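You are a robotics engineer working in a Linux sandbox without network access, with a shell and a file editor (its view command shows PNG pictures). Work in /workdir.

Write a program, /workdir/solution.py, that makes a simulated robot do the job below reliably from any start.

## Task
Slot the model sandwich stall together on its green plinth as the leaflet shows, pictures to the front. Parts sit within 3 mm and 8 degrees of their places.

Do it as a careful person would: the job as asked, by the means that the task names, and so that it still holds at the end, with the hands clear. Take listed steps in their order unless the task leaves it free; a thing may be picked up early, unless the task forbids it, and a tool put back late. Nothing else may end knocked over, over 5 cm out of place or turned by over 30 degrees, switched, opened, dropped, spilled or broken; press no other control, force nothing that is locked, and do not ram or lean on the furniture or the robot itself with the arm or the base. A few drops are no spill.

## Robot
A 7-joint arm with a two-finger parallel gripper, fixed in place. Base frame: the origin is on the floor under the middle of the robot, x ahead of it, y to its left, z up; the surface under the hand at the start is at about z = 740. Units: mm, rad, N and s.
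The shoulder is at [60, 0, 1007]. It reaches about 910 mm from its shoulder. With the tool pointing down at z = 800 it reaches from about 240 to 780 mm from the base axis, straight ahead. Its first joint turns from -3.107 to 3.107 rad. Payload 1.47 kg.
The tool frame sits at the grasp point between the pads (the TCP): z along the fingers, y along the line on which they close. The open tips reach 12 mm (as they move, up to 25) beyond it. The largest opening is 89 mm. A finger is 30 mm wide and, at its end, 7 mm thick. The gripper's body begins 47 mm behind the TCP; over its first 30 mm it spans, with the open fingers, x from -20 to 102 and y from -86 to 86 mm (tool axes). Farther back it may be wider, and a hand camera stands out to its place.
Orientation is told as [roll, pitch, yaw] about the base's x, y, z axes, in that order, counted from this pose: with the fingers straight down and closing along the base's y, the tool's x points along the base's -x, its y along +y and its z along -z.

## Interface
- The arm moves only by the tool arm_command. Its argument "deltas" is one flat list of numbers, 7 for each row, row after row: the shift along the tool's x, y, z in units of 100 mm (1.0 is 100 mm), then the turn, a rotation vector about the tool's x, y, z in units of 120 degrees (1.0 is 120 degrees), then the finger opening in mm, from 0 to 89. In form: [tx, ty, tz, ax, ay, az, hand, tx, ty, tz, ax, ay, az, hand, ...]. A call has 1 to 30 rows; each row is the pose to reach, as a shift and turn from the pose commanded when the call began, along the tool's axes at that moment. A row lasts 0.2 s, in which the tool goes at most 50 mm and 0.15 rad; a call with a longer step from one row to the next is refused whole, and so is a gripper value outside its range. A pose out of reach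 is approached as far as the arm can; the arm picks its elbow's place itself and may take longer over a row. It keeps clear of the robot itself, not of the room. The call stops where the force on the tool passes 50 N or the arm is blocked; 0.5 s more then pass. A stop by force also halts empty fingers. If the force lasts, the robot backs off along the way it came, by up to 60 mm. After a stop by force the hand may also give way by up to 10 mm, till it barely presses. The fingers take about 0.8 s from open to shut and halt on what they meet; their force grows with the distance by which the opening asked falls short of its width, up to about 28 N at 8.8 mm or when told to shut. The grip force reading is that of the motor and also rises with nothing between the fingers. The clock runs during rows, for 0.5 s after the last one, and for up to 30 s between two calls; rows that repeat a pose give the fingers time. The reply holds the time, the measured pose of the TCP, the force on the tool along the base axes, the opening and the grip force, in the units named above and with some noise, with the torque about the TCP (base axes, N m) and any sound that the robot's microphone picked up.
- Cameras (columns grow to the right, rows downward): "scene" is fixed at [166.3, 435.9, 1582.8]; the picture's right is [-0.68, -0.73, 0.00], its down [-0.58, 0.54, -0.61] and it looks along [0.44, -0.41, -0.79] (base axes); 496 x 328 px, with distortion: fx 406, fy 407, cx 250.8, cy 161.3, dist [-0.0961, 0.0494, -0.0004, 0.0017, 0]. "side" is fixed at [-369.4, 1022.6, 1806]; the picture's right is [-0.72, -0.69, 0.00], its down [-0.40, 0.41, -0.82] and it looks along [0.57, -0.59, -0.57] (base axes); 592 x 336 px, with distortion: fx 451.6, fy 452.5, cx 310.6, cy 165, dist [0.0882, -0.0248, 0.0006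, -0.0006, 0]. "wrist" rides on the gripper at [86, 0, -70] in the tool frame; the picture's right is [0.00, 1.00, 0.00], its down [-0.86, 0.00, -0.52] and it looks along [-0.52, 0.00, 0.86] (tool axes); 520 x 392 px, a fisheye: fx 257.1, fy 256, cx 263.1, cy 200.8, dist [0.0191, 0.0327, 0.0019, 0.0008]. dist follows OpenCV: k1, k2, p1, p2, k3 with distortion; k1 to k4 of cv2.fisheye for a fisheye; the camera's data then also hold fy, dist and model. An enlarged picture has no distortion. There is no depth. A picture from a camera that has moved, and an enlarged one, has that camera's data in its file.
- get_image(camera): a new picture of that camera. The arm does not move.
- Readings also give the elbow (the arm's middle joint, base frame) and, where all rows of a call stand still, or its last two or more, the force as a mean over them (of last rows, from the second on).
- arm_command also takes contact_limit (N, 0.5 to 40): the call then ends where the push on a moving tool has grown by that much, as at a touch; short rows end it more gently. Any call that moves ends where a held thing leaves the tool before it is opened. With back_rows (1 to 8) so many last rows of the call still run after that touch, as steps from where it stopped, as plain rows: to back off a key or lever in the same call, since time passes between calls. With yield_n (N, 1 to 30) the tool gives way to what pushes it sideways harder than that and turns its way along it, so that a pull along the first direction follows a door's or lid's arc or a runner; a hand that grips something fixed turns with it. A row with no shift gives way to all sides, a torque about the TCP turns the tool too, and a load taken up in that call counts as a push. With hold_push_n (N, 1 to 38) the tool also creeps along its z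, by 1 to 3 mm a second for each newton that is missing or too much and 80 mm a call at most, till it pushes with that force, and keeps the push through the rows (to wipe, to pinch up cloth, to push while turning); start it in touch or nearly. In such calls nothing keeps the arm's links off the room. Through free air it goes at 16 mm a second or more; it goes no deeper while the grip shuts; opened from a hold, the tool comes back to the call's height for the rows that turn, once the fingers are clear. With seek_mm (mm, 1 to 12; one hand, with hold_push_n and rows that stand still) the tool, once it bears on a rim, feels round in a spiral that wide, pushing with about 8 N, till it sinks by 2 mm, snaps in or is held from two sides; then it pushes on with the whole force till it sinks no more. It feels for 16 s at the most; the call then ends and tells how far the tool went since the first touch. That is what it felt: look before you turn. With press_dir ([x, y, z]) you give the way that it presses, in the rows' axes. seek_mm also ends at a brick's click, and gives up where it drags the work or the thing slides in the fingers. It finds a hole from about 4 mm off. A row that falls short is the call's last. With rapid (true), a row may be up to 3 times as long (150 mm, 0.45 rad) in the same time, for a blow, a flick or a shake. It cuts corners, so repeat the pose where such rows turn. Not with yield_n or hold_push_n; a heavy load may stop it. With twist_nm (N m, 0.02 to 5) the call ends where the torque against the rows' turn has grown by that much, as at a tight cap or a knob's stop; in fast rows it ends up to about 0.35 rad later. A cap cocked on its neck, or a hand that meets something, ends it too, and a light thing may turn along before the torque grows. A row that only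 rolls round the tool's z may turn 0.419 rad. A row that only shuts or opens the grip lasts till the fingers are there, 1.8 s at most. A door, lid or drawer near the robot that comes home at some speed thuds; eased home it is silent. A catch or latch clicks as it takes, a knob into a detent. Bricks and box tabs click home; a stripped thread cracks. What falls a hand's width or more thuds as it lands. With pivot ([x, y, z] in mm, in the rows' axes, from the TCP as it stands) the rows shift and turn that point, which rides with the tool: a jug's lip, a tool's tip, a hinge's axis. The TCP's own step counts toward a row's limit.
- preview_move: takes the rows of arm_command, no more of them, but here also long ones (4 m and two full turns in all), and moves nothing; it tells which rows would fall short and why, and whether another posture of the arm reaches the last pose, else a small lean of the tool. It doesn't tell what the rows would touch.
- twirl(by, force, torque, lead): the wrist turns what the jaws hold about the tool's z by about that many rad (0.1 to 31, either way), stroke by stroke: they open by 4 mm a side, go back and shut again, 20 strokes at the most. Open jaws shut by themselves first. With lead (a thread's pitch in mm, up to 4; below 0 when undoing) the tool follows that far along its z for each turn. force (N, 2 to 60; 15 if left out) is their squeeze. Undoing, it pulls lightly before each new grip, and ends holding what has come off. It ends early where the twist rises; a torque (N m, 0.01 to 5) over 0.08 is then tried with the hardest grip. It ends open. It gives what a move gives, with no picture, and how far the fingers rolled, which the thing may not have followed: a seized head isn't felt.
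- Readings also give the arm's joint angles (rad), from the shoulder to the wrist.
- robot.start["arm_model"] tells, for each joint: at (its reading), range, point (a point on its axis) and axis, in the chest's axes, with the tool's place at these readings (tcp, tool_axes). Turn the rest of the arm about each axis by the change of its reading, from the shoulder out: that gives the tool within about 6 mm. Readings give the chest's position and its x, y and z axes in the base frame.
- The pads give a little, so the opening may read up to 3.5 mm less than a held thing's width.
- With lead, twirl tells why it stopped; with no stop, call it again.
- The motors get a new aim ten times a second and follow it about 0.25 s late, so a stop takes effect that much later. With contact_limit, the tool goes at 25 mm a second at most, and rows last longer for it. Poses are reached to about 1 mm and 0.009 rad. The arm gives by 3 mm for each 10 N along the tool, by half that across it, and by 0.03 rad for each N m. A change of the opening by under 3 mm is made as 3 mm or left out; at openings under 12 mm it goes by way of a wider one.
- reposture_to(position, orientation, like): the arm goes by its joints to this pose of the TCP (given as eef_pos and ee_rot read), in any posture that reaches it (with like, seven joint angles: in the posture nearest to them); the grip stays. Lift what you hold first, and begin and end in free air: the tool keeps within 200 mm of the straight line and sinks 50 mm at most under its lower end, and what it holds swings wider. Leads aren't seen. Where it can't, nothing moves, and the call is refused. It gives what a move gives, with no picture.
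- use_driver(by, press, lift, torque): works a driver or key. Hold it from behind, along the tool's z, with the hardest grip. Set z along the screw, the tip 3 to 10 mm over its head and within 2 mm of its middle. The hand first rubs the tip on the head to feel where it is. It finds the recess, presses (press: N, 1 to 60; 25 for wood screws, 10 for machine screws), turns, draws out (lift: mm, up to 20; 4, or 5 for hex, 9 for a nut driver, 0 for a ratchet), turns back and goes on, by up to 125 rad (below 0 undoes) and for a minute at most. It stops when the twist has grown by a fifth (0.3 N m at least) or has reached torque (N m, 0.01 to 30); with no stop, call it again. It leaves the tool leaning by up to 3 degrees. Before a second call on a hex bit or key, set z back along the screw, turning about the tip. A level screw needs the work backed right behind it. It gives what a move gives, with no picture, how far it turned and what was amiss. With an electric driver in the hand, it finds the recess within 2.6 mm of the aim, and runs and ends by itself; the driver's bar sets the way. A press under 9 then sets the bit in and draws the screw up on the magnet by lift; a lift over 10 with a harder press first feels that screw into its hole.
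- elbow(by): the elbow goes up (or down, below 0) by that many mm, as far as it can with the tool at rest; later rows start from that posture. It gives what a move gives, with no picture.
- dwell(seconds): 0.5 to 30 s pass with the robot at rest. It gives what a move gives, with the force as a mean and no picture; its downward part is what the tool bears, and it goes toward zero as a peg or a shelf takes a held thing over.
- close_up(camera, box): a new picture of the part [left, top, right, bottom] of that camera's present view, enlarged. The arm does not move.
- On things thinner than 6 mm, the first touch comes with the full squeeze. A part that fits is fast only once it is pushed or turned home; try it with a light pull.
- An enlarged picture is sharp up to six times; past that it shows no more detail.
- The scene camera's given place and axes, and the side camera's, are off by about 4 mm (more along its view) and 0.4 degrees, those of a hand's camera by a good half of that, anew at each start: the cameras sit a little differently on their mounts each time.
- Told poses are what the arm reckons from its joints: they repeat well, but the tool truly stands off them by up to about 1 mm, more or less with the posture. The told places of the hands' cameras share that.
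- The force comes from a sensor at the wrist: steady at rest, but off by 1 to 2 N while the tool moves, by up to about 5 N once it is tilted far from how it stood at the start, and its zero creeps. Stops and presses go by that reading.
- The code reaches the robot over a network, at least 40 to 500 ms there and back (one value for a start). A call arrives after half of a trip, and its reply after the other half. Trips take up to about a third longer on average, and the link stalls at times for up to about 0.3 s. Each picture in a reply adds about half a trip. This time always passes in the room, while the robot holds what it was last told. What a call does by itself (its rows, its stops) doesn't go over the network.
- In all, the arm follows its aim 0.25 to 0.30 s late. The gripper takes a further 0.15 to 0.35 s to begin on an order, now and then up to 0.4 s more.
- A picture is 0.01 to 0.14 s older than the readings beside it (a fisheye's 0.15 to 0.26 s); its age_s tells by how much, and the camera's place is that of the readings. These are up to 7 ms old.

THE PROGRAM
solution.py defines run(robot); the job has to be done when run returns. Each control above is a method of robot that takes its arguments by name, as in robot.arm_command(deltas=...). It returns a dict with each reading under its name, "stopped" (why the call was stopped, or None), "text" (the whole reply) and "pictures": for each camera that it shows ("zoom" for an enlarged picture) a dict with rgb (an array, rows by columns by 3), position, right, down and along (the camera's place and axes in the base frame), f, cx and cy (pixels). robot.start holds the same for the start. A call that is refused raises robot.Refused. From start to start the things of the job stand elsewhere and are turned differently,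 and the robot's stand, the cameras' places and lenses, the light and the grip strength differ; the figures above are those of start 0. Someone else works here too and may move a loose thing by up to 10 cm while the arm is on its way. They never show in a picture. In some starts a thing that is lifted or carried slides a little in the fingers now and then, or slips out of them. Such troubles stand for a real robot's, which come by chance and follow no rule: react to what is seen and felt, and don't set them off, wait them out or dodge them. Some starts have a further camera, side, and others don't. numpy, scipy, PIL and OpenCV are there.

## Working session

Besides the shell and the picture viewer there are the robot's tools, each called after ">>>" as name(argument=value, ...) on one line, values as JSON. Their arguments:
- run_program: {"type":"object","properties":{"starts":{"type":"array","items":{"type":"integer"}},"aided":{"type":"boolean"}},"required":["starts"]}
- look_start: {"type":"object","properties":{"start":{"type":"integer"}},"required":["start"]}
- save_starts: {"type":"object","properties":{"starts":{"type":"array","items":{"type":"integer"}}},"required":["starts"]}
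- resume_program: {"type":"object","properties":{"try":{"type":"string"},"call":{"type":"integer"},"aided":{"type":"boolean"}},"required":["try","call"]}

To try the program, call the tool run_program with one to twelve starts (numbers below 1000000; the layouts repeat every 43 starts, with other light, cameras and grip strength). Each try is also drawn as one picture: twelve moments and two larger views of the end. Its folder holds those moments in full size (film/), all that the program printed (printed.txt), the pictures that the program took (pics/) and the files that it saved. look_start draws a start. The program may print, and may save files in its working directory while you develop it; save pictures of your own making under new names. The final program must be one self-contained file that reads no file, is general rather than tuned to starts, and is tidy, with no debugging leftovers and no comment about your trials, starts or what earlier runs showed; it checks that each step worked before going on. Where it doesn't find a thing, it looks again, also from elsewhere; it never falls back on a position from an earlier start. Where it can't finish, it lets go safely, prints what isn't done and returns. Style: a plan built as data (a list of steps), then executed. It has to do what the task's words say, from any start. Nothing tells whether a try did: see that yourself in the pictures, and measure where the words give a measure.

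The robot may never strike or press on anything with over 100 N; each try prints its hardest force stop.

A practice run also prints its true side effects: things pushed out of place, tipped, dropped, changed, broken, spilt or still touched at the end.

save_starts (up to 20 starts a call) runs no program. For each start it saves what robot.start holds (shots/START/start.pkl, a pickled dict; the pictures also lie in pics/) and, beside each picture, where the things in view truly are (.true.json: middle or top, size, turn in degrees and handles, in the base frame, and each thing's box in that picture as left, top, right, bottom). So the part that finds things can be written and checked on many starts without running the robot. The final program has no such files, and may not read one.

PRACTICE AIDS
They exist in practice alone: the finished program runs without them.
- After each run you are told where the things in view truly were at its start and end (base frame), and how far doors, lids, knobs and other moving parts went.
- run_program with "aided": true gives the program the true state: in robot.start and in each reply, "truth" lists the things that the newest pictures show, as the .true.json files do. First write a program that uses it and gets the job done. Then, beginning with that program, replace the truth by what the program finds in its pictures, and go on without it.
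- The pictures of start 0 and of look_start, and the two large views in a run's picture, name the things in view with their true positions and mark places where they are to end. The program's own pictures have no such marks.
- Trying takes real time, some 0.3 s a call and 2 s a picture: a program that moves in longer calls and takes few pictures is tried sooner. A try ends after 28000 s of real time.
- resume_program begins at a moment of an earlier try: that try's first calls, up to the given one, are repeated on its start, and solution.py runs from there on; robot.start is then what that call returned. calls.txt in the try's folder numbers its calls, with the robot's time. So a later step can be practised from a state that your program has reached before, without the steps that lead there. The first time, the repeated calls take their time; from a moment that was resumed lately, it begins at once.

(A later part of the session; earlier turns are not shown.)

View /workdir/m.png

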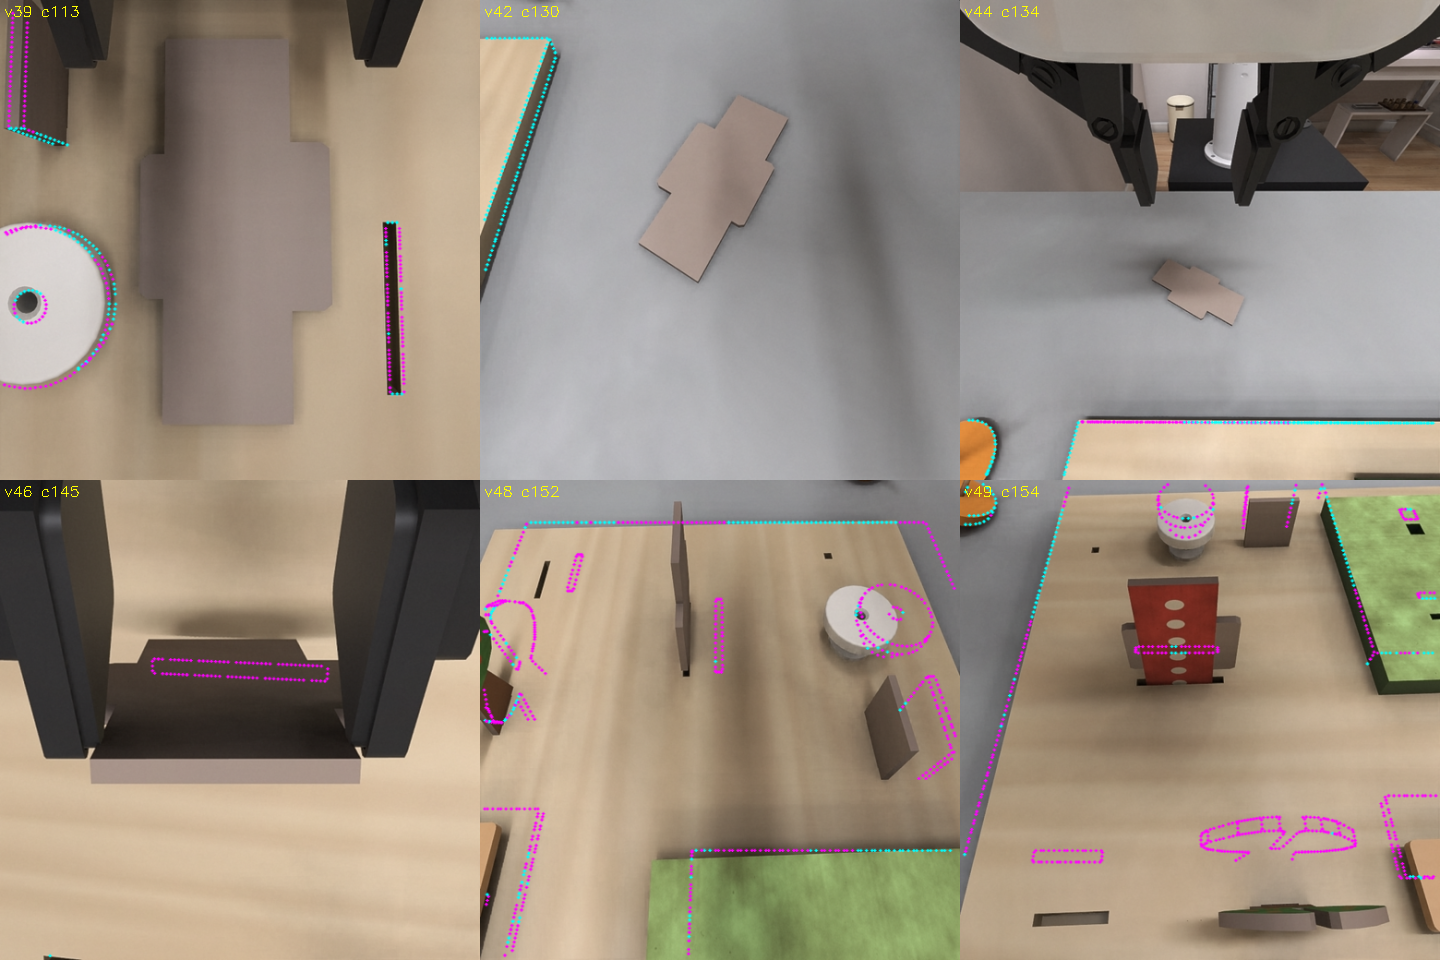

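```bash
cd /workdir; ls; wc -l src/*; cat src/6_look.py
```

```text
build.sh
cases
dev
m.png
m2.png
pics
runs
shots
solution.py
src
start0
tru.py
   302 src/1_shapes.py
   137 src/2_kit.py
   415 src/3_vision.py
   222 src/4_arm.py
    64 src/5_plan.py
   362 src/6_look.py
   317 src/7_hold.py
   472 src/8_job.py
  2291 total


# ---------------------------------------------------------------- looking

AHEAD = np.array([550.0, 60.0, BENCH])
VANTAGES = corners((390, 620), (-400, -150, 100, 350), (BENCH,))


def surround(thing, margin):
    """Points that take in a thing with a margin round it."""
    points = apply(thing.pose, np.vstack(thing.shape.solids))
    return (points[:, None] + margin * np.vstack([np.eye(3), -np.eye(3)])).reshape(-1, 3)


def viewpoint(point, yaw, lean, distance):
    """The hand's pose from which its camera sees the point from that side, clear of the fingers."""
    ahead = np.array([86, 0, -70]) + distance * np.array([-0.26, 0, 0.966])
    return pose(point) @ rz(yaw) @ ry(-lean) @ DOWN @ pose(-ahead)


def distance_to(things, points):
    """How far each point is from the nearest of the things."""
    return np.min([thing.shape.distance(apply(inv(thing.pose), points)) for thing in things], 0)


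def upright(where):
    result = swing(where[:3, 2], UP) @ where
    result[:3, 3] = where[:3, 3]
    return result


class Workplace:
    """Keeps track of where the things are, and takes the hand about among them."""

    def __init__(self, robot):
        self.arm = Arm(robot)
        self.hand, self.wrist = self.arm.hand, self.arm.cameras["wrist"]
        self.things = {name: Thing(name, shape) for name, shape in SHAPES.items()}
        self.board, self.plinth = self.things["board"], self.things["plinth"]
        self.surroundings = Thing("surroundings", surroundings(143), np.eye(4), self.board)
        self.backdrop = Thing("backdrop", surroundings(190), np.eye(4), self.board)
        self.held = None
        self.lost = set()       # the things that have to be found anew
        self.haunts = {}        # for a part, the poses that it was last taken from and brought to
        self.clutter = []       # other things on the bench, to keep off
        self.earlier = []       # views from before the work, which show what is new in later ones

    def present(self):
        return [thing for thing in self.things.values()
                if thing.local is not None and thing not in self.lost]

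    def fitted(self):
        return [thing for thing in self.present() if thing.parent is self.plinth]

    def room(self, without=None, clutter=True):
        """The room among all that is not held, with or without the clutter on the bench."""
        standing = [thing for thing in self.things.values() if thing.local is not None
                    and thing not in (self.held, without) and thing not in self.lost - {self.plinth}]
        if self.board.local is not None:
            standing.append(self.surroundings)
        return Room([self.arm.base, *standing, *self.clutter * clutter])

    def floor_at(self, points):
        """The points, each put down on what a thing would lie on there."""
        points = np.array(points, float)
        points[:, 2] = BENCH + 16 if self.board.local is None else self.board.pose[2, 3] - 16
        for thing in (self.board, self.plinth):
            if thing in self.present():
                flat = apply(inv(thing.pose), points) * (1, 1, 0)
                points[thing.shape.distance(flat - UP) < 0, 2] = thing.pose[2, 3]
        return points

    def way_to(self, goal, opening=None):
        """Rows to the goal, if there are any: clear of the clutter too, where that can be."""
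        self.arm.raise_elbow()
        gap = opening or self.arm.gap
        return (route(self.arm, goal, self.room(), gap, self.held)
                or self.clutter and route(self.arm, goal, self.room(clutter=False), gap, self.held))

    def travel(self, goal, opening=None):
        """Takes the hand to the goal; tells whether there was a way."""
        arm = self.arm
        if opening is not None and opening < arm.gap - 4:
            arm.fingers(opening)
        for again in range(3):
            rows = self.way_to(goal, opening)
            if not rows:
                return False
            arm.opening = arm.opening if opening is None else opening
            if not arm.follow(rows):
                if arm.stopped:
                    raise Trouble(f"the arm stopped on its way ({arm.stopped})")
                return False
            distance, angle = apart(arm.pose, goal)
            if distance < 3 + again and angle < 1.5 + again:
                return True
        return False

    def go_and_see(self, point, distance, yaws=(-90, 90, 180), slant=0):
        """Takes the camera to where it sees the point, from the first side that it can."""
        room = self.room()
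        for (far, lean), yaw in itertools.product(((0, slant), (0, 0), (60, 0), (0, 20), (60, 30)), yaws):
            goal = viewpoint(point, yaw, lean, distance + far)
            if room.left(goal, self.arm.gap, self.held) > 12 and self.travel(goal):
                return True
        return False

    def fit(self, views, shown, free):
        return fit(views, shown, free, list(dict.fromkeys([self.hand, *self.present(), *shown])))

    def adjust(self, views, shown, mover, spread, least):
        """Keeps a fit if it has at least that quality, and tells whether it has."""
        before = mover.local
        if self.fit(views, [shown], {mover: spread}) >= least:
            return True
        mover.local = before
        return False

    def best_fit(self, views, thing, guesses, spread, weigh=lambda views, thing, quality: quality):
        """Fits a thing from each guess at its local pose, keeps the best and tells its quality."""
        quality, thing.local = self.fits(views, thing, guesses, spread, weigh)[0]
        return quality

    def fits(self, views, thing, guesses, spread, weigh):
        """The quality and the local pose of the fit from each guess, the best first."""
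        tried = [(0.0, thing.local)]
        for thing.local in guesses:
            quality = weigh(views, thing, self.fit(views, [thing], {thing: spread}))
            tried.append((quality, thing.local))
        return sorted(tried, key=lambda item: -item[0])

    def overview(self, points):
        """The scene camera's view of the points, aligned on the plinth if that shows well."""
        view = self.arm.look(np.vstack([points, surround(self.plinth, 0)]), "scene")
        self.adjust([view], self.plinth, view.camera, (1, 1, 0.5, 0, 0, 0.05), 0.8)
        return view

    def survey(self):
        """Finds the plinth, the board and the parts that may have rolled off it."""
        arm, plinth, board = self.arm, self.plinth, self.board
        for thing in self.things.values():
            thing.put(None)
        self.find(plinth)
        board.put(plinth.pose @ inv(at(*HOLDERS["plinth"])))
        parts = [thing for thing in self.things.values() if thing not in (board, plinth)]
        for part in parts:
            part.put(board.pose @ at(*HOLDERS[part.name]), board)
        plinth_views = self.calibrate()
        board.put(plinth.pose @ inv(at(*HOLDERS["plinth"])))
        views = []
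        for point in apply(board.pose, [(-150, 0, 0), (150, 0, 0)]):
            if self.go_and_see(point, 330):
                views.append(arm.look(grid(point, 200, 200)))
        self.fit(views, [board], {board: (25, 25, 0, 0, 0, 5)})
        if self.fit(views, [board], {board: (2, 2, 0, 0, 0, 0.4)}) < 0.5:
            raise Trouble("the parts board was not found")
        scene = arm.look(surround(board, 20), "scene")
        for reach in (4, 1):
            self.fit([scene], self.present(), {scene.camera: reach * np.repeat((1, 0.1), 3)})
        loose = [part for part in parts if part.shape.profile]
        self.lost |= {part for part in loose if not self.confirm(part)}
        for part in loose:
            with contextlib.suppress(Hopeless):
                self.locate(part)
        self.earlier = plinth_views + views
        for view in self.earlier:
            view.known |= {thing: thing.pose for thing in [*self.present(), self.backdrop]}

    def calibrate(self):
        """Feels how high the plinth is, then sees it from three sides to learn how the camera sits."""
        arm, plinth = self.arm, self.plinth
        if (not self.travel(plinth.pose @ at(30, 0, tip_of(0) + 18) @ DOWN, 0)
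                or arm.shift(-32 * UP, step=2.5, contact_limit=2.5)):
            raise Trouble("the fingers did not meet the plinth")
        plinth.local[2, 3] = arm.pose[2, 3] - tip_of(0)
        arm.shift(20 * UP)
        views = [arm.look(surround(plinth, 12)) for yaw in (-90, 180, 90)
                 if self.go_and_see(plinth.pose[:3, 3], 230, (yaw,))]
        for _ in range(2 * (len(views) > 1)):
            spots, terms = [], []
            for view in views:
                self.fit([view], [plinth], {plinth: (4, 4, 0, 0, 0, 1), self.wrist: (0, 0, 2, 0, 0, 0)})
                spots += list(plinth.local[:2, 3])
                terms += list(np.c_[np.eye(2), -view.where(self.hand)[:2, :2]])
            plinth.local[:2, 3], shift = np.linalg.lstsq(terms, spots, rcond=None)[0].reshape(2, 2)
            self.wrist.local = at(*shift, 0) @ self.wrist.local
        free = {plinth: (1, 1, 0, 0, 0, 0.5), self.wrist: (1.5, 1.5, 1.5, 0.25, 0.25, 0.25)}
        if len(views) < 2 or min(self.fit(views, [plinth], free) for _ in range(2)) < 0.8:
            self.wrist.local = arm.mount
            raise Trouble("the plinth did not stay where it was seen")
        return views

    def confirm(self, part):
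        """Whether a close look shows the part where it is thought to be."""
        return self.go_and_see(part.centre, 200) and self.refit(part)

    def refit(self, part):
        """Measures a part anew from where the hand is, and tells whether it is still there."""
        spread = (1.5, 1.5, 0.5, 1.5, 1.5, 0) if part.shape.profile else (1, 1, 0.2, 0.8, 0.2, 0.5)
        return self.adjust([self.arm.look(surround(part, 9))], part, part, spread, 0.55)

    def refit_base(self, views, base):
        """Measures the plinth or the board, which may have been pushed; tells whether that worked."""
        turn = 60 / base.shape.radius
        return any(self.adjust(views, base, base, (shift, shift, 0, 0, 0, turn * shift), least)
                   for shift, least in ((0.9, 0.8), (6.5, 0.85), (0.2, 0.62)))

    def others(self, thing):
        """All else that pictures may show."""
        things = [other for other in self.present() if not other.rides_on(thing)]
        return things + [self.hand] + [self.backdrop] * (self.board.local is not None)

    def look_for(self, thing, point, reach, height=0):
        """A view round the point that tells for each pixel how much it looks like the thing."""
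        view = self.arm.look(np.vstack([grid(point + z * UP, reach, reach) for z in (0, height)]))
        earlier = [old for old in self.earlier if thing in old.known and thing is not self.plinth]
        view.alike = likeness(view, thing, point, self.others(thing), earlier)
        return view

    def candidates(self, view, thing, places, gap, most):
        """Scores and poses of the thing at those of the places that the view shows."""
        places = places[norm(places[:, :2], axis=1) > 260]
        places = places[~view.hidden(places + 6 * UP, None, self.others(thing))]
        rests = lying(thing.shape, RESTS[thing.name], 15 if thing.shape.profile else 6)
        return search(view, thing.shape, rests, places, gap, most)

    def leads(self, thing, last):
        """Spots at which the thing may be: where it was taken from or brought to, then farther off."""
        haunts = [apply(haunt, thing.shape.centre) for haunt in self.haunts.get(thing, ())]
        yield from (self.floor_at([point])[0] for point in haunts if norm((point - last)[:2]) < 120)
        points = self.floor_at([last, last, *sorted(VANTAGES, key=lambda p: norm(p - last))])
        for point, yaws in zip(points, itertools.cycle([(-90, 90, 180), (180, 90, -90)])):
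            if self.go_and_see(point, 330, yaws):
                view = self.look_for(thing, point, 180)
                places = self.floor_at(grid(point, 280, max(4, thing.shape.radius / 20)))
                found = [(score, apply(guess, thing.shape.centre))
                         for score, guess in self.candidates(view, thing, places, 45, 12) if score > 0.06]
                found.sort(key=lambda item: -item[0] / (200**2 + norm(item[1] - last) ** 2))
                spots = [spot for k, (_, spot) in enumerate(found)
                         if all(norm(spot - better) > 30 for _, better in found[:k])]
                yield from spots[:3]

    def locate(self, thing):
        if thing in self.lost:
            self.find(thing)

    def find(self, thing):
        """Follows the leads; the less clear a sight of the thing is, the more others it has to beat."""
        last, sights = None if thing.local is None else thing.pose, []
        self.lost.add(thing)
        thing.put(last)
        for lead in self.leads(thing, AHEAD if last is None else thing.centre):
            sights.append(self.examine(thing, lead))
            quality, thing.local, views = max(sights, key=lambda sight: sight[0])
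            if quality > max(0.62, 0.8 - 0.04 * len(sights)):
                self.lost.remove(thing)
                if thing.name in TABS or thing.name == "counter":
                    self.tell_face(views, thing, last)
                return self.note_clutter(thing)
            thing.local = last
        raise Hopeless(f"the {thing.name} was not found")

    def examine(self, thing, point):
        """Looks at a spot from several sides; returns the best fit's quality and pose, and the views."""
        shape, views = thing.shape, []
        reach, spread = shape.radius + 35, (3, 3, 3, 5, 5, 5)
        if thing is self.plinth:
            spread = (4, 4, 10 * (self.board.local is None), 0, 0, 3)
        haunts = [haunt for haunt in self.haunts.get(thing, ())
                  if norm((apply(haunt, shape.centre) - point)[:2]) < 50]
        stall = np.vstack([point, *(apply(part.pose, part.shape.skin) for part in self.fitted())]) - point
        height = stall[norm(stall[:, :2], axis=1) < 45, 2].max()
        places = self.floor_at(grid(point, 36, max(2.4, shape.radius / 35)))
        levels = [places] + [places * (1, 1, 0) + (point[2] + height - 6) * UP] * int(height > 70)

        def look_from(*sides):
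            for yaws in sides:
                if self.go_and_see(point + height / 2 * UP, 170 + 0.8 * reach, yaws, 12):
                    views.append(self.look_for(thing, point, reach, height))

        def fits(known, found=()):
            guesses = [*known, *(where for _, where in found)]
            return self.fits(views, thing, guesses, spread, self.credence)

        look_from(*[(-90, 90), (180, 135, -135)][:1 if self.board.local is None else 2])
        flat = [found for view in views for level in levels
                for found in self.candidates(view, thing, level, 12, 4)]
        quality, thing.local = fits(haunts, flat)[0]
        if quality < 0.82 and thing is not self.plinth and any(view.alike.mean() > 0.01 for view in views):
            look_from((90, 45, -45))
            found = fits([*haunts, thing.local], tumble(views, shape, point, height, self.others(thing)))
            best = fits([], fits([], found[:4])[:3])[0][1]
            quality, thing.local = fits(best @ about(shape.centre, flip)
                                        for flip in (np.eye(4), rx(180), ry(180), rz(180)))[0]
        return quality, thing.local, views

    def credence(self, views, thing, quality):
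        """A fit's quality, less if it is poor in one view, shows nothing new or sinks into others."""
        points, others = apply(thing.pose, thing.shape.flesh), self.others(thing)
        values, worst = [], quality
        for view in views:
            seen = view.inside(view.project(points), 1) & ~view.hidden(points, None, others)
            values += list(view.sample(view.alike, points[seen]))
            marks = view.marks(thing, [thing, *others], 200)
            if len(marks[0]) > 12:
                worst = min(worst, quality_of(*view.edges_across(*marks, 4)[:2], np.zeros(1)))
        if len(values) < len(points) / 2:
            return 0.0
        if all(mismatch(thing.shape, thing.pose, haunt) > 8 for haunt in self.haunts.get(thing, ())):
            sunk = distance_to(others, points) < -0.3
            for base, place, turn, length in SLOTS if self.board.local is not None else ():
                inside = apply(inv(self.things[base].pose @ at(*place) @ rz(turn)), points)
                sunk &= (abs(inside) > (length / 2 + 1.5, 3, 13)).any(1)
            quality *= np.interp(sunk.mean(), (0.015, 0.1), (1, 0.2))
        return (2 * quality + worst) / 3 * min(1.0, np.mean(values) / 0.2)

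    def tell_face(self, views, part, before):
        """Takes a plain face for a plate's back; else the part faces as it did, and right way up."""
        evidence = 0.1 * np.sign(part.pose[:3, 1] @ before[:3, 1])
        if part.name == "counter":
            if part.pose[2, 2] < 0:
                part.local = part.local @ at(0, 0, 6) @ ry(180)
            evidence = part.pose[:3, 1] @ self.board.pose[:3, 1]
        elif part.name in PLAIN_BACKED:
            evidence += sum(self.facing(view, part) for view in views)
            for x, y in np.outer((1, -1), part.pose[:2, 1]):
                yaws = np.degrees(np.arctan2(y, x)) + np.array([0, 35, -35])
                if abs(evidence) < 0.3 and self.go_and_see(part.centre, 200, yaws, 25):
                    evidence += self.facing(self.arm.look(surround(part, 8)), part)
        if evidence < 0:
            part.local = part.local @ rz(180)

    def facing(self, view, part):
        """From -1 to 1, how surely the view shows a picture on the plate's front or none on its back."""
        strength, square = pattern(view, part, self.others(part))
        from_behind = np.sign(apply(inv(part.pose), view.eye)[1])
        return from_behind * square * np.clip((0.17 - strength) / 0.07, -1, 1)

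    def note_clutter(self, part):
        """Takes what is coloured on the bench round the part for something to keep off."""
        if part is self.plinth or part.centre[2] > self.board.pose[2, 3] + 25:
            return
        self.clutter = [heap for heap in self.clutter if norm((heap.centre - part.centre)[:2]) > 20]
        view = self.arm.look(grid(part.centre, 150, 150))
        points = self.floor_at(grid(part.centre, 200, 5))
        seen = view.inside(view.project(points + 10 * UP), 1) & (points[:, 2] < self.board.pose[2, 3] - 8)
        seen &= apply(inv(self.board.pose), points)[:, 1] > -330
        seen &= ~view.hidden(points + 10 * UP, None, [self.surroundings])
        beyond = view.eye + 1.2 * (points + 10 * UP - view.eye)
        seen &= ~view.hidden(beyond, None, [self.hand, *self.present()])
        if seen.sum() < 500:
            return
        tint = view.sample(tints(view), points[seen] + 10 * UP)
        seen[seen] = norm(tint - np.median(tint, 0), axis=1) > 0.3
        mask = cv2.morphologyEx(seen.reshape(81, 81).astype(np.uint8), cv2.MORPH_OPEN, np.ones((4, 4)))
        count, labels = cv2.connectedComponents(mask)
        for label in range(1, count):
            foot = points[labels.ravel() == label]
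            foot = foot[ConvexHull(foot[:, :2]).vertices]
            top = (3 * foot + foot.mean(0)) / 4 + 55 * UP
            heap = Thing("clutter", Shape([np.vstack([foot, foot + 25 * UP, top])]), np.eye(4))
            self.clutter = [old for old in self.clutter if norm(old.centre - heap.centre) > 20] + [heap]
```

```bash
cd /workdir; cat src/8_job.py
```

```text
# ---------------------------------------------------------------- the job

AIMS = grid(0, 3.5, 0.1)[:, :2]


def window(aim, size):
    """For each of the AIMS, from 0 to 1, whether it lies within that size of this one."""
    return 1 / (1 + (((AIMS - aim) / size) ** 6).sum(-1))


def chances(step, stops):
    """How likely each of the AIMS is the right one, given where the part has come to a stop so far."""
    chance = 1 / (1 + ((AIMS / (0.7, 0.4)) ** 2).sum(1)) ** 2.5
    rim = np.percentile([step.depth] + [stop[2] for stop in stops], 75)
    for stop in stops:
        caught = window(stop[:2], np.add(step.play, step.bevel))
        chance *= 0.1 + caught if stop[2] < rim - 1 else 1 - 0.7 * caught
        chance *= 1 - 0.85 * window(stop[:2], step.play)
    return chance


def detour(start, end):
    """The bends, in the plinth's frame, of a short way round the stall, rather by its front."""
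    def cost(bends):
        path = [start * (1, 1, 0), *bends, end * (1, 1, 0)]
        points = np.vstack([along(a, b, 5) for a, b in zip(path, path[1:])])
        over = (abs(points - (-40, 32, 0)) < (80, 42, 1)).all(1)
        return len(points) + 12 * over.sum() + sum(90 + y / 4 for _, y, _ in bends)

    bends = corners((-145, 65), (-45, 100), (0,))
    return min((way for count in range(3) for way in itertools.permutations(bends, count)), key=cost)


class Job(Workplace):
    """Takes the parts and fits them."""

    def __init__(self, robot):
        super().__init__(robot)
        self.grip = None
        self.balks = 0                              # how often the part would not go in with this grip
        self.doubt = False                          # whether something may have touched the stall
        self.misses = collections.Counter()         # for a part and a width, the grips that failed
        self.mended = collections.Counter()         # for a part's name, the attempts to straighten it
        self.used = collections.defaultdict(list)   # for a part, where it has been left or pushed from

    def place_of(self, name):
        """A thing's place in the plinth's frame, of the ways it may face the one nearest to its own."""
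        step, now = STEPS[name], inv(self.plinth.pose) @ self.things[name].pose
        return min((at(*step.place) @ rz(turn) for turn in step.turns), key=lambda p: apart(p, now)[1])

    def in_place(self, part, lean=6.0):
        """Whether the part's foot is at its place, and it leans no more than that."""
        distance, angle = apart(part.pose, self.plinth.pose @ self.place_of(part.name))
        return (distance < 2.8 and angle_between(part.pose[:3, 2], UP) < lean
                and (part.shape.profile or angle < 7))

    def is_true(self, part):
        """Whether a fitted part stands true enough, also for what it has to bear."""
        off = part.centre - apply(self.plinth.pose @ self.place_of(part.name), part.shape.centre)
        bears = part.name in TABS and part.name in MOUTHS
        return norm(off[:2]) < 2.2 and self.in_place(part, 1.9 if bears else 6)

    def goal_of(self, step, turn):
        """Where the part is to end, given how the things that take it stand."""
        if step.onto[0] not in STEPS:
            return upright(self.things[step.onto[0]].pose @ at(*step.place) @ rz(turn)) @ step.rest
        ideal, actual = [], []
        for name in step.onto:
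            mouth = [(x, 0, MOUTHS[name]) for x in (-10, 10)]
            ideal += list(apply(self.place_of(name), mouth))
            actual += list(apply(inv(self.plinth.pose) @ self.things[name].pose, mouth))
        ideal, actual = (np.array(points)[:, :2] @ (1, 1j) for points in (ideal, actual))
        yaw = np.angle(((actual - actual.mean()) * np.conj(ideal - ideal.mean())).sum())
        middle = actual.mean() + (complex(*step.place[:2]) - ideal.mean()) * np.exp(1j * yaw)
        local = at(middle.real, middle.imag, step.place[2]) @ rz(np.degrees(yaw) + turn)
        return upright(self.plinth.pose @ local)

    def approaches(self, part, where, grip):
        """Poses, with the part not yet between the fingers, from which the hand goes straight to it."""
        goal, alone = where @ grip.entry, Room([Thing(part.name, part.shape, where)])
        for shift in (way_out(self.room(), goal, grip.opening), 30 * UP, 60 * UP):
            nears = [pose(shift * share) @ goal for share in (1, 1.4, 1.8)]
            yield next((near for near in nears if alone.left(near, 0) > 5), nears[-1])

    def fetch(self, step, part):
        """Takes the part so that it can go in, at once or after new grips; tells whether it could."""
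        for grip, where, _ in Ways(self, step).plans(grips_for(step), Halt(part.pose), (5, 2)):
            if any(self.way_to(near, grip.opening) for near in self.approaches(part, where, grip)):
                self.doubt |= part.parent is None and norm(part.centre - self.plinth.centre) < 150
                part.put(where)
                self.pick(part, grip)
                return True
        return False

    def come_near(self, part, grip):
        if not any(self.travel(near, grip.opening) for near in self.approaches(part, part.pose, grip)):
            raise Trouble(f"there is no way to the {part.name}")

    def grasp(self, part, grip):
        """Goes straight to the part and closes the fingers; tells whether they hold it."""
        arm, goal = self.arm, part.pose @ grip.entry
        if not all(arm.line(stop, contact_limit=5) for stop in (between(goal, arm.pose, 0.12), goal)):
            return False
        if grip.by_edges:
            self.reach_down(part.pose[:3, :3] @ grip.reach, grip)
        arm.fingers(grip.shut)
        return grip.holds(arm.gap) and arm.gap < grip.width + 2 + abs(grip.skew) / 3

    def pick(self, part, grip):
        """Goes to the part, looks whether it is still there, grips it and lifts it."""
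        self.haunts[part] = [part.pose]
        self.come_near(part, grip)
        if not self.refit(part):
            self.lost.add(part)
            raise Trouble(f"the {part.name} is not where it was")
        if not self.grasp(part, grip):
            self.misses[part, grip.width] += 1
            self.lost.add(part)
            raise Trouble(f"the fingers did not get hold of the {part.name}")
        self.held, self.grip, self.balks, self.haunts[part] = part, grip, 0, [part.pose]
        part.put(part.pose, self.hand)
        part.local = pinched(part, grip)
        self.arm.shift(UP * 24, step=4, contact_limit=12)
        self.check_hold()
        self.step_aside()

    def step_aside(self):
        """Moves the held part off a neighbour that it would brush on its way up."""
        arm, room = self.arm, self.room()
        best = max(star(8, 18), key=lambda shift: min(
            room.left(pose(shift + z * UP) @ arm.pose, arm.gap, self.held, 3) for z in range(0, 61, 15)))
        if best.any():
            arm.shift(best, step=4, contact_limit=3)

    def reach_down(self, way, grip):
        """Feels for what a plate lies on, and leaves room for the fingers to lengthen as they close."""
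        arm = self.arm
        if not arm.shift(way + 3 * unit(way), step=1.5, contact_limit=2):
            arm.line(arm.pose @ at(0, 0, min(0, tip_of(grip.opening) - tip_of(grip.width) + 1.5)))

    def check_hold(self):
        if not self.grip.holds(self.arm.gap):
            raise Trouble(f"the {self.held.name} has slipped out")

    def draw_back(self):
        self.arm.shift(way_out(self.room(), self.arm.pose, self.arm.gap), step=7, contact_limit=6)

    def let_go(self, where, parent=None):
        """Opens the fingers, takes the part to be at that pose and draws the hand away."""
        self.arm.fingers(self.grip.opening)
        self.held.put(where, parent)
        self.held = None
        self.draw_back()

    def nudge(self, step, part):
        """Pushes or drags a part that cannot be taken as it lies into the open."""
        arm, ways = self.arm, Ways(self, step)
        pushes = list(itertools.islice(ways.pushes(), 8))
        good = (push for stops in range(2) for push in pushes
                if ways.leads_on(Halt(pose(push[0]) @ part.pose), stops))
        for shift, start, drags in itertools.chain(good, pushes):
            if self.travel(pose(way_out(self.room(), start, 0)) @ start, 0):
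                break
        else:
            raise Hopeless(f"there is no way to hold the {part.name}")
        self.doubt = True
        self.lost.add(part)
        self.used[part].append(start)
        if not arm.line(start, step=6, contact_limit=3):
            raise Trouble(f"the fingers met something beside the {part.name}")
        touches = not arm.shift(-6.5 * UP, step=1.5, contact_limit=2)
        if drags:
            press = {"hold_push_n": 3, "press_dir": (-arm.pose[2, :3]).tolist()}
            arm.follow([arm.pose], rest=6, **press)
            arm.shift(shift, step=2.5, **press)
        else:
            arm.shift(UP * (0.4 if touches else 3.3))
            arm.shift(shift + 4 * unit(shift), step=5, contact_limit=3)
        arm.shift(3 * UP - 4 * unit(shift))
        moved = (arm.pose - start)[:3, 3] * (1, 1, 0)
        self.haunts[part] = [pose(share * moved) @ part.pose for share in ((0.5, 0) if drags else (1, 0))]
        part.put(self.haunts[part][0])
        self.draw_back()

    def deliver(self, step, part):
        """Fits the held part, or else leaves it where it can be taken with a better grip."""
        grip = Grip(inv(part.local), self.grip.width, 0)
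        for _, _, halt in Ways(self, step).plans([grip], None, (12, 5, 2, 1)):
            self.used[part].append(halt.where)
            if self.seat(halt.step, part, halt.turn) if halt.step else self.put_down(part, halt.where):
                return
            self.used[part].pop()
        raise Trouble(f"there is no place for the {part.name}")

    def carry(self, part, where):
        """Brings the held part to a pose, round the stall rather than over it; tells whether it could."""
        goal, there = where @ inv(part.local), apply(where, part.shape.centre)
        if self.fitted() and part.name != "roof" and self.way_to(goal):
            for bend in detour(*apply(inv(self.plinth.pose), [part.centre, there])):
                shift = apply(self.plinth.pose, bend) - there
                shift[2] = max(0.0, self.plinth.pose[2, 3] + 15 - apply(where, part.shape.skin)[:, 2].min())
                self.travel(pose(shift) @ goal)
        return self.travel(goal)

    def put_down(self, part, spot):
        """Brings the held part over a spot on the bench, if there is a way, and sets it down."""
        arm = self.arm
        if not self.carry(part, pose(21 * UP) @ spot):
            return False
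        arm.line(pose(8 * UP) @ spot @ inv(part.local), step=4, contact_limit=3)
        self.check_hold()
        self.measure_held(arm.look(surround(part, 12)), self.overview(surround(part, 12)))
        arm.shift(-22 * UP, step=2, contact_limit=2, rest=0)
        self.check_hold()
        self.let_go(pose((part.centre - apply(spot, part.shape.centre)) * (1, 1, 0) - 4 * UP) @ spot)
        return True

    def seat(self, step, part, turn):
        """Brings the held part beside its place, if there is a way, slides it in and lets go."""
        base, goal = self.board if "board" in step.onto else self.plinth, self.goal_of(step, turn)
        wait = pose(base.pose[:3, :3] @ (*step.aside, step.depth + 15)) @ goal
        self.haunts[part][1:] = [goal]
        if not self.carry(part, wait):
            return False
        self.sight(step, part, turn)
        if leaning := self.shifted(step):
            self.mended.update(leaning)
            return False
        self.feel_in(step, part, turn)
        self.let_go(self.goal_of(step, turn), base)
        return True

    def sight(self, step, part, turn):
        """Measures what takes the held part, and the part, which may have slid in the fingers."""
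        self.check_hold()
        mouth = pose(step.depth * UP) @ self.goal_of(step, turn)
        view = self.arm.look(np.vstack([surround(part, 10), apply(mouth, part.shape.skin)]))
        base = self.board if "board" in step.onto else self.plinth
        before, seen = base.pose, self.refit_base([view], base)
        scene = self.overview(surround(part, 15))
        seen = seen or self.refit_base([scene], base)
        self.doubt |= apart(base.pose, before)[0] > 2.5
        for thing in (self.things[name] for name in step.onto if name in STEPS):
            seen |= self.fit_leaning([view], thing, (0.4, 0.4, 0.1, 0.4, 0.2, 0.4), 0.6) > 0.8
        if not seen and base is self.plinth:
            self.lost.add(self.plinth)
            raise Trouble("the plinth is not where it was")
        self.measure_held(view, scene)

    def measure_held(self, view, scene):
        """Fits the held part. It may have slid or turned between the pads, but that needs good evidence."""
        part, grip, before = self.held, self.grip, self.held.local
        if part.shape.profile:
            spread, fine = (2.5, 1, 2.5, 2, 4, 0), (0.7, 0.7, 0.5, 1, 1, 0)
        else:
            across = abs(grip.hand[:3, 1])
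            spread = np.maximum(np.r_[2 - 1.6 * across, 0.4 + 2.6 * across], 1.5 * grip.by_edges)
            fine = (0.4, 0.4, 0.1, 0.3, 0.2, 0.3)

        def weigh(_views, _part, quality):
            return quality - 0.012 * min(8.0, mismatch(part.shape, part.local, before))

        slides = [pose(-by * self.arm.pose[2, :3]) @ before for by in (0, 4, 8, 13)]
        if self.best_fit([view, scene], part, slides, spread, weigh) < 0.68:
            moves = [pose(by * ry(way)[:3, 0]) for by in (7, 16) for way in range(0, 360, 45)]
            moves += [about(grip.pads, ry(turn)) for turn in (-25, -16, -8, 8, 16, 25)]
            guesses = [part.local] + [move @ before for move in moves]
            self.best_fit([view, scene], part, guesses, spread, weigh)
        if not grip.by_edges:
            self.fit([view], [part], {part: fine})

    def feel_in(self, step, part, turn):
        """Lowers the part at the likeliest spot, again and again, till it slides home."""
        arm, stops, height = self.arm, [], step.depth + 11
        lead = lowest(apply(step.rest, part.shape.skin)) if step.depth < 30 else 36 * UP
        look_every = 1 if self.grip.by_edges else 6

        def offset():
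            """How far the end that goes in first is from where it is to be."""
            move = step.rest @ inv(self.goal_of(step, turn)) @ part.pose @ inv(step.rest)
            return apply(move, lead) - lead

        for attempt in range(18):
            goal, chance = self.goal_of(step, turn) @ inv(step.rest), chances(step, stops)
            trials = AIMS[np.argsort(-chance)[:200]]
            best = trials[np.argmax(window(trials[:, None], step.play) @ chance)]
            for _ in range(5):
                wanted = goal @ at(*best, height) @ step.rest @ inv(part.local)
                if apart(arm.pose, wanted)[1] < 0.35:
                    wanted = pose(goal[:3, :3] @ (np.r_[best, height] - offset())) @ arm.pose
                arm.line(wanted, step=4, contact_limit=4)
                if (window(offset()[:2], step.play) - 0.7 * window(best, step.play)) @ chance > 0:
                    break
            arm.shift(-UP * (offset()[2] + 3 - step.home[0]), step=3, rest=0,
                      contact_limit=2.5 if self.grip.by_edges else 4)
            self.check_hold()
            as_before = attempt % look_every > 0 and abs(offset()[2] - stops[-1][2]) < 2.5
            if abs(offset()[2]) > 0.85 * step.home[1] and not as_before:
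                self.sight(step, part, turn)
            if offset()[2] < step.home[0]:
                self.balks += 1
                raise Trouble(f"the {part.name} has missed its place")
            if offset()[2] < step.home[1]:
                return
            stops.append(offset())
            height = offset()[2] + 3.5
            arm.shift(UP * 3.5, rest=0)
        self.balks += 1
        raise Trouble(f"the {part.name} does not go in")

    def fit_leaning(self, views, part, spread, least):
        """Measures a part at its place, where it may lean; tells the quality, and keeps no poor fit."""
        def weigh(_views, _part, quality):
            return quality * (1 - 0.03 * angle_between(part.pose[:3, 2], UP))

        before, spread = part.local, (*spread[:5], 0 if part.shape.profile else spread[5])
        leans = (-3, 0, 3) if part.name in TABS else (0,)
        guesses = [before] + [upright(before) @ rx(lean) for lean in leans]
        if part.name in ("roof", "sign"):
            guesses += [self.place_of(part.name) @ at(x, 0, 0) for x in (-4, 0, 4)]
        quality = self.best_fit(views, part, guesses, spread, weigh)
        if quality < least:
            part.local = before
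        return quality

    def check(self, part):
        """Looks whether the fitted part is at its place, from other sides too if in doubt."""
        arm, before = self.arm, part.local
        views = [arm.look(surround(part, 10)), self.overview(surround(self.plinth, 40))]
        for yaws in ((), (135, 90), (-135, -90)):
            if self.go_and_see(part.centre, 220, yaws):
                views = [view for view in views if view.camera is self.wrist][-1:]
                views.append(arm.look(surround(part, 15)))
            part.local = before
            if self.fit_leaning(views, part, (0.8, 0.8, 1.2, 1, 1, 1), 0.5) > 0.5 and self.in_place(part):
                return
        self.lost.add(part)
        raise Trouble(f"the {part.name} does not sit at its place")

    def inspect(self):
        """Looks the stall over from two sides and sets straight what leans; returns what matched badly."""
        arm, plinth = self.arm, self.plinth
        self.locate(plinth)
        for _ in range(3):
            points = np.vstack([surround(thing, 12) for thing in (plinth, *self.fitted())])
            views = [arm.look(points) for yaws in ((-120, -90, -150), (120, 90, 150))
                     if self.go_and_see(plinth.centre + 45 * UP, 270, yaws, 10)]
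            if not self.refit_base(views, plinth):
                self.find(plinth)
            self.refit_base(views, self.board)
            qualities = {part: self.fit_leaning(views, part, (0.8, 0.8, 0.3, 1, 0.5, 0.7), 0.6)
                         for part in self.fitted()}
            leaning = [part for part, quality in qualities.items()
                       if quality > 0.6 and not part.shape.profile and not self.is_true(part)]
            if not any(self.straighten(part) for part in reversed(leaning)):
                break
        self.doubt = False
        return [part for part, quality in qualities.items() if 0 < quality < 0.45]

    def review(self):
        """Inspects the finished stall, and checks anew each part that seems not to be at its place."""
        for part in self.inspect():
            self.check(part)

    def straighten(self, part):
        """Moves a fitted part back without lifting it, if there is room and nothing leans on it."""
        arm, room, place = self.arm, self.room(part), self.plinth.pose @ self.place_of(part.name)
        grips = sorted((grip for grip in grips_for(STEPS[part.name]) if grip.cost < 10),
                       key=lambda grip: grip.cost + 0.5 * angle_between(grip.hand[:3, 2], -UP))
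        loose = Room(thing for thing in self.present() if thing.parent is None and thing.name in STEPS)
        if loose.around(part.shape, part.pose, 5) < 4:
            return False
        self.mended[part.name] += 1
        grip = next((grip for grip in grips
                     if suits(arm.chain, room, part.pose @ grip.hand, grip, 30, 3)), None)
        if grip is None:
            return False
        self.come_near(part, grip)
        if self.grasp(part, grip):
            arm.line(place @ grip.hand, step=1.5, contact_limit=5)
            part.put(place, self.plinth)
        arm.fingers(grip.opening)
        self.draw_back()
        return True

    def shifted(self, step):
        """Those of the parts that are to take the step's part that lean, and may yet be set straight."""
        return [name for name in step.onto
                if name in STEPS and not self.is_true(self.things[name]) and self.mended[name] < 4]

    def do(self, step):
        """Does a step, from whatever state its part is in."""
        part = self.things[step.part]
        for _ in range(14):
            self.locate(self.plinth)
            self.locate(part)
            if self.held is None:
                if self.in_place(part):
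                    return part.put(part.pose, self.plinth)
                if self.fitted() and self.doubt or self.shifted(step):
                    self.inspect()
                if not self.fetch(step, part):
                    self.nudge(step, part)
                    continue
            self.deliver(step, part)
            if self.in_place(part):
                return self.check(part)
            self.haunts[part] = [part.pose]
            self.lost.add(part)
        raise Hopeless(f"no grip on the {part.name} lets it go in")

    def recover(self):
        """Gets the hand clear after a trouble, and notes a part that has left it."""
        arm = self.arm
        arm.follow([arm.pose], rest=4)
        if self.fitted() and norm((arm.pose[:3, 3] - self.plinth.centre)[:2]) < 200:
            self.doubt = True
        if self.held is None:
            arm.fingers(arm.gap + 10 if arm.opening < arm.gap - 1 else arm.opening)
        elif not self.grip.holds(arm.gap):
            self.held.put(self.held.pose)
            self.lost.add(self.held)
            self.used[self.held].clear()
            self.held = None
        arm.shift(UP * 30, step=5, contact_limit=10)

    def persist(self, action, *arguments):
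        """Does something, trying anew after a trouble; tells whether it is done."""
        for _ in range(10):
            try:
                action(*arguments)
                return True
            except Trouble as trouble:
                print(f"Trouble: {trouble}.")
                with contextlib.suppress(Trouble):
                    self.recover()
                if isinstance(trouble, Hopeless):
                    break
        return False

    def steps_left(self):
        return [step for step in PLAN if self.things[step.part] not in self.fitted()]

    def assemble(self):
        """Does the plan's steps in their order, and once more those whose part has come off since."""
        for _ in range(2):
            steps = self.steps_left()
            if not steps or not all(self.persist(self.do, step) for step in steps):
                return
            self.persist(self.review)

    def withdraw(self):
        """Takes a part that is still held back to where it came from, and the hand well clear."""
        arm = self.arm
        if self.held is not None:
            if self.travel(pose(25 * UP) @ self.haunts[self.held][0] @ inv(self.held.local)):
                self.check_hold()
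            arm.shift(-300 * UP, step=4, contact_limit=2)
            self.let_go(self.held.pose)
        if self.plinth.local is None or not self.go_and_see(self.plinth.centre, 330):
            arm.shift(80 * UP, contact_limit=5)


def run(robot):
    job = Job(robot)
    if job.persist(job.survey):
        job.assemble()
    job.persist(job.withdraw)
    left = ", ".join(step.part for step in job.steps_left())
    print(f"Not fitted: {left}." if left else "The stall is complete.")
```

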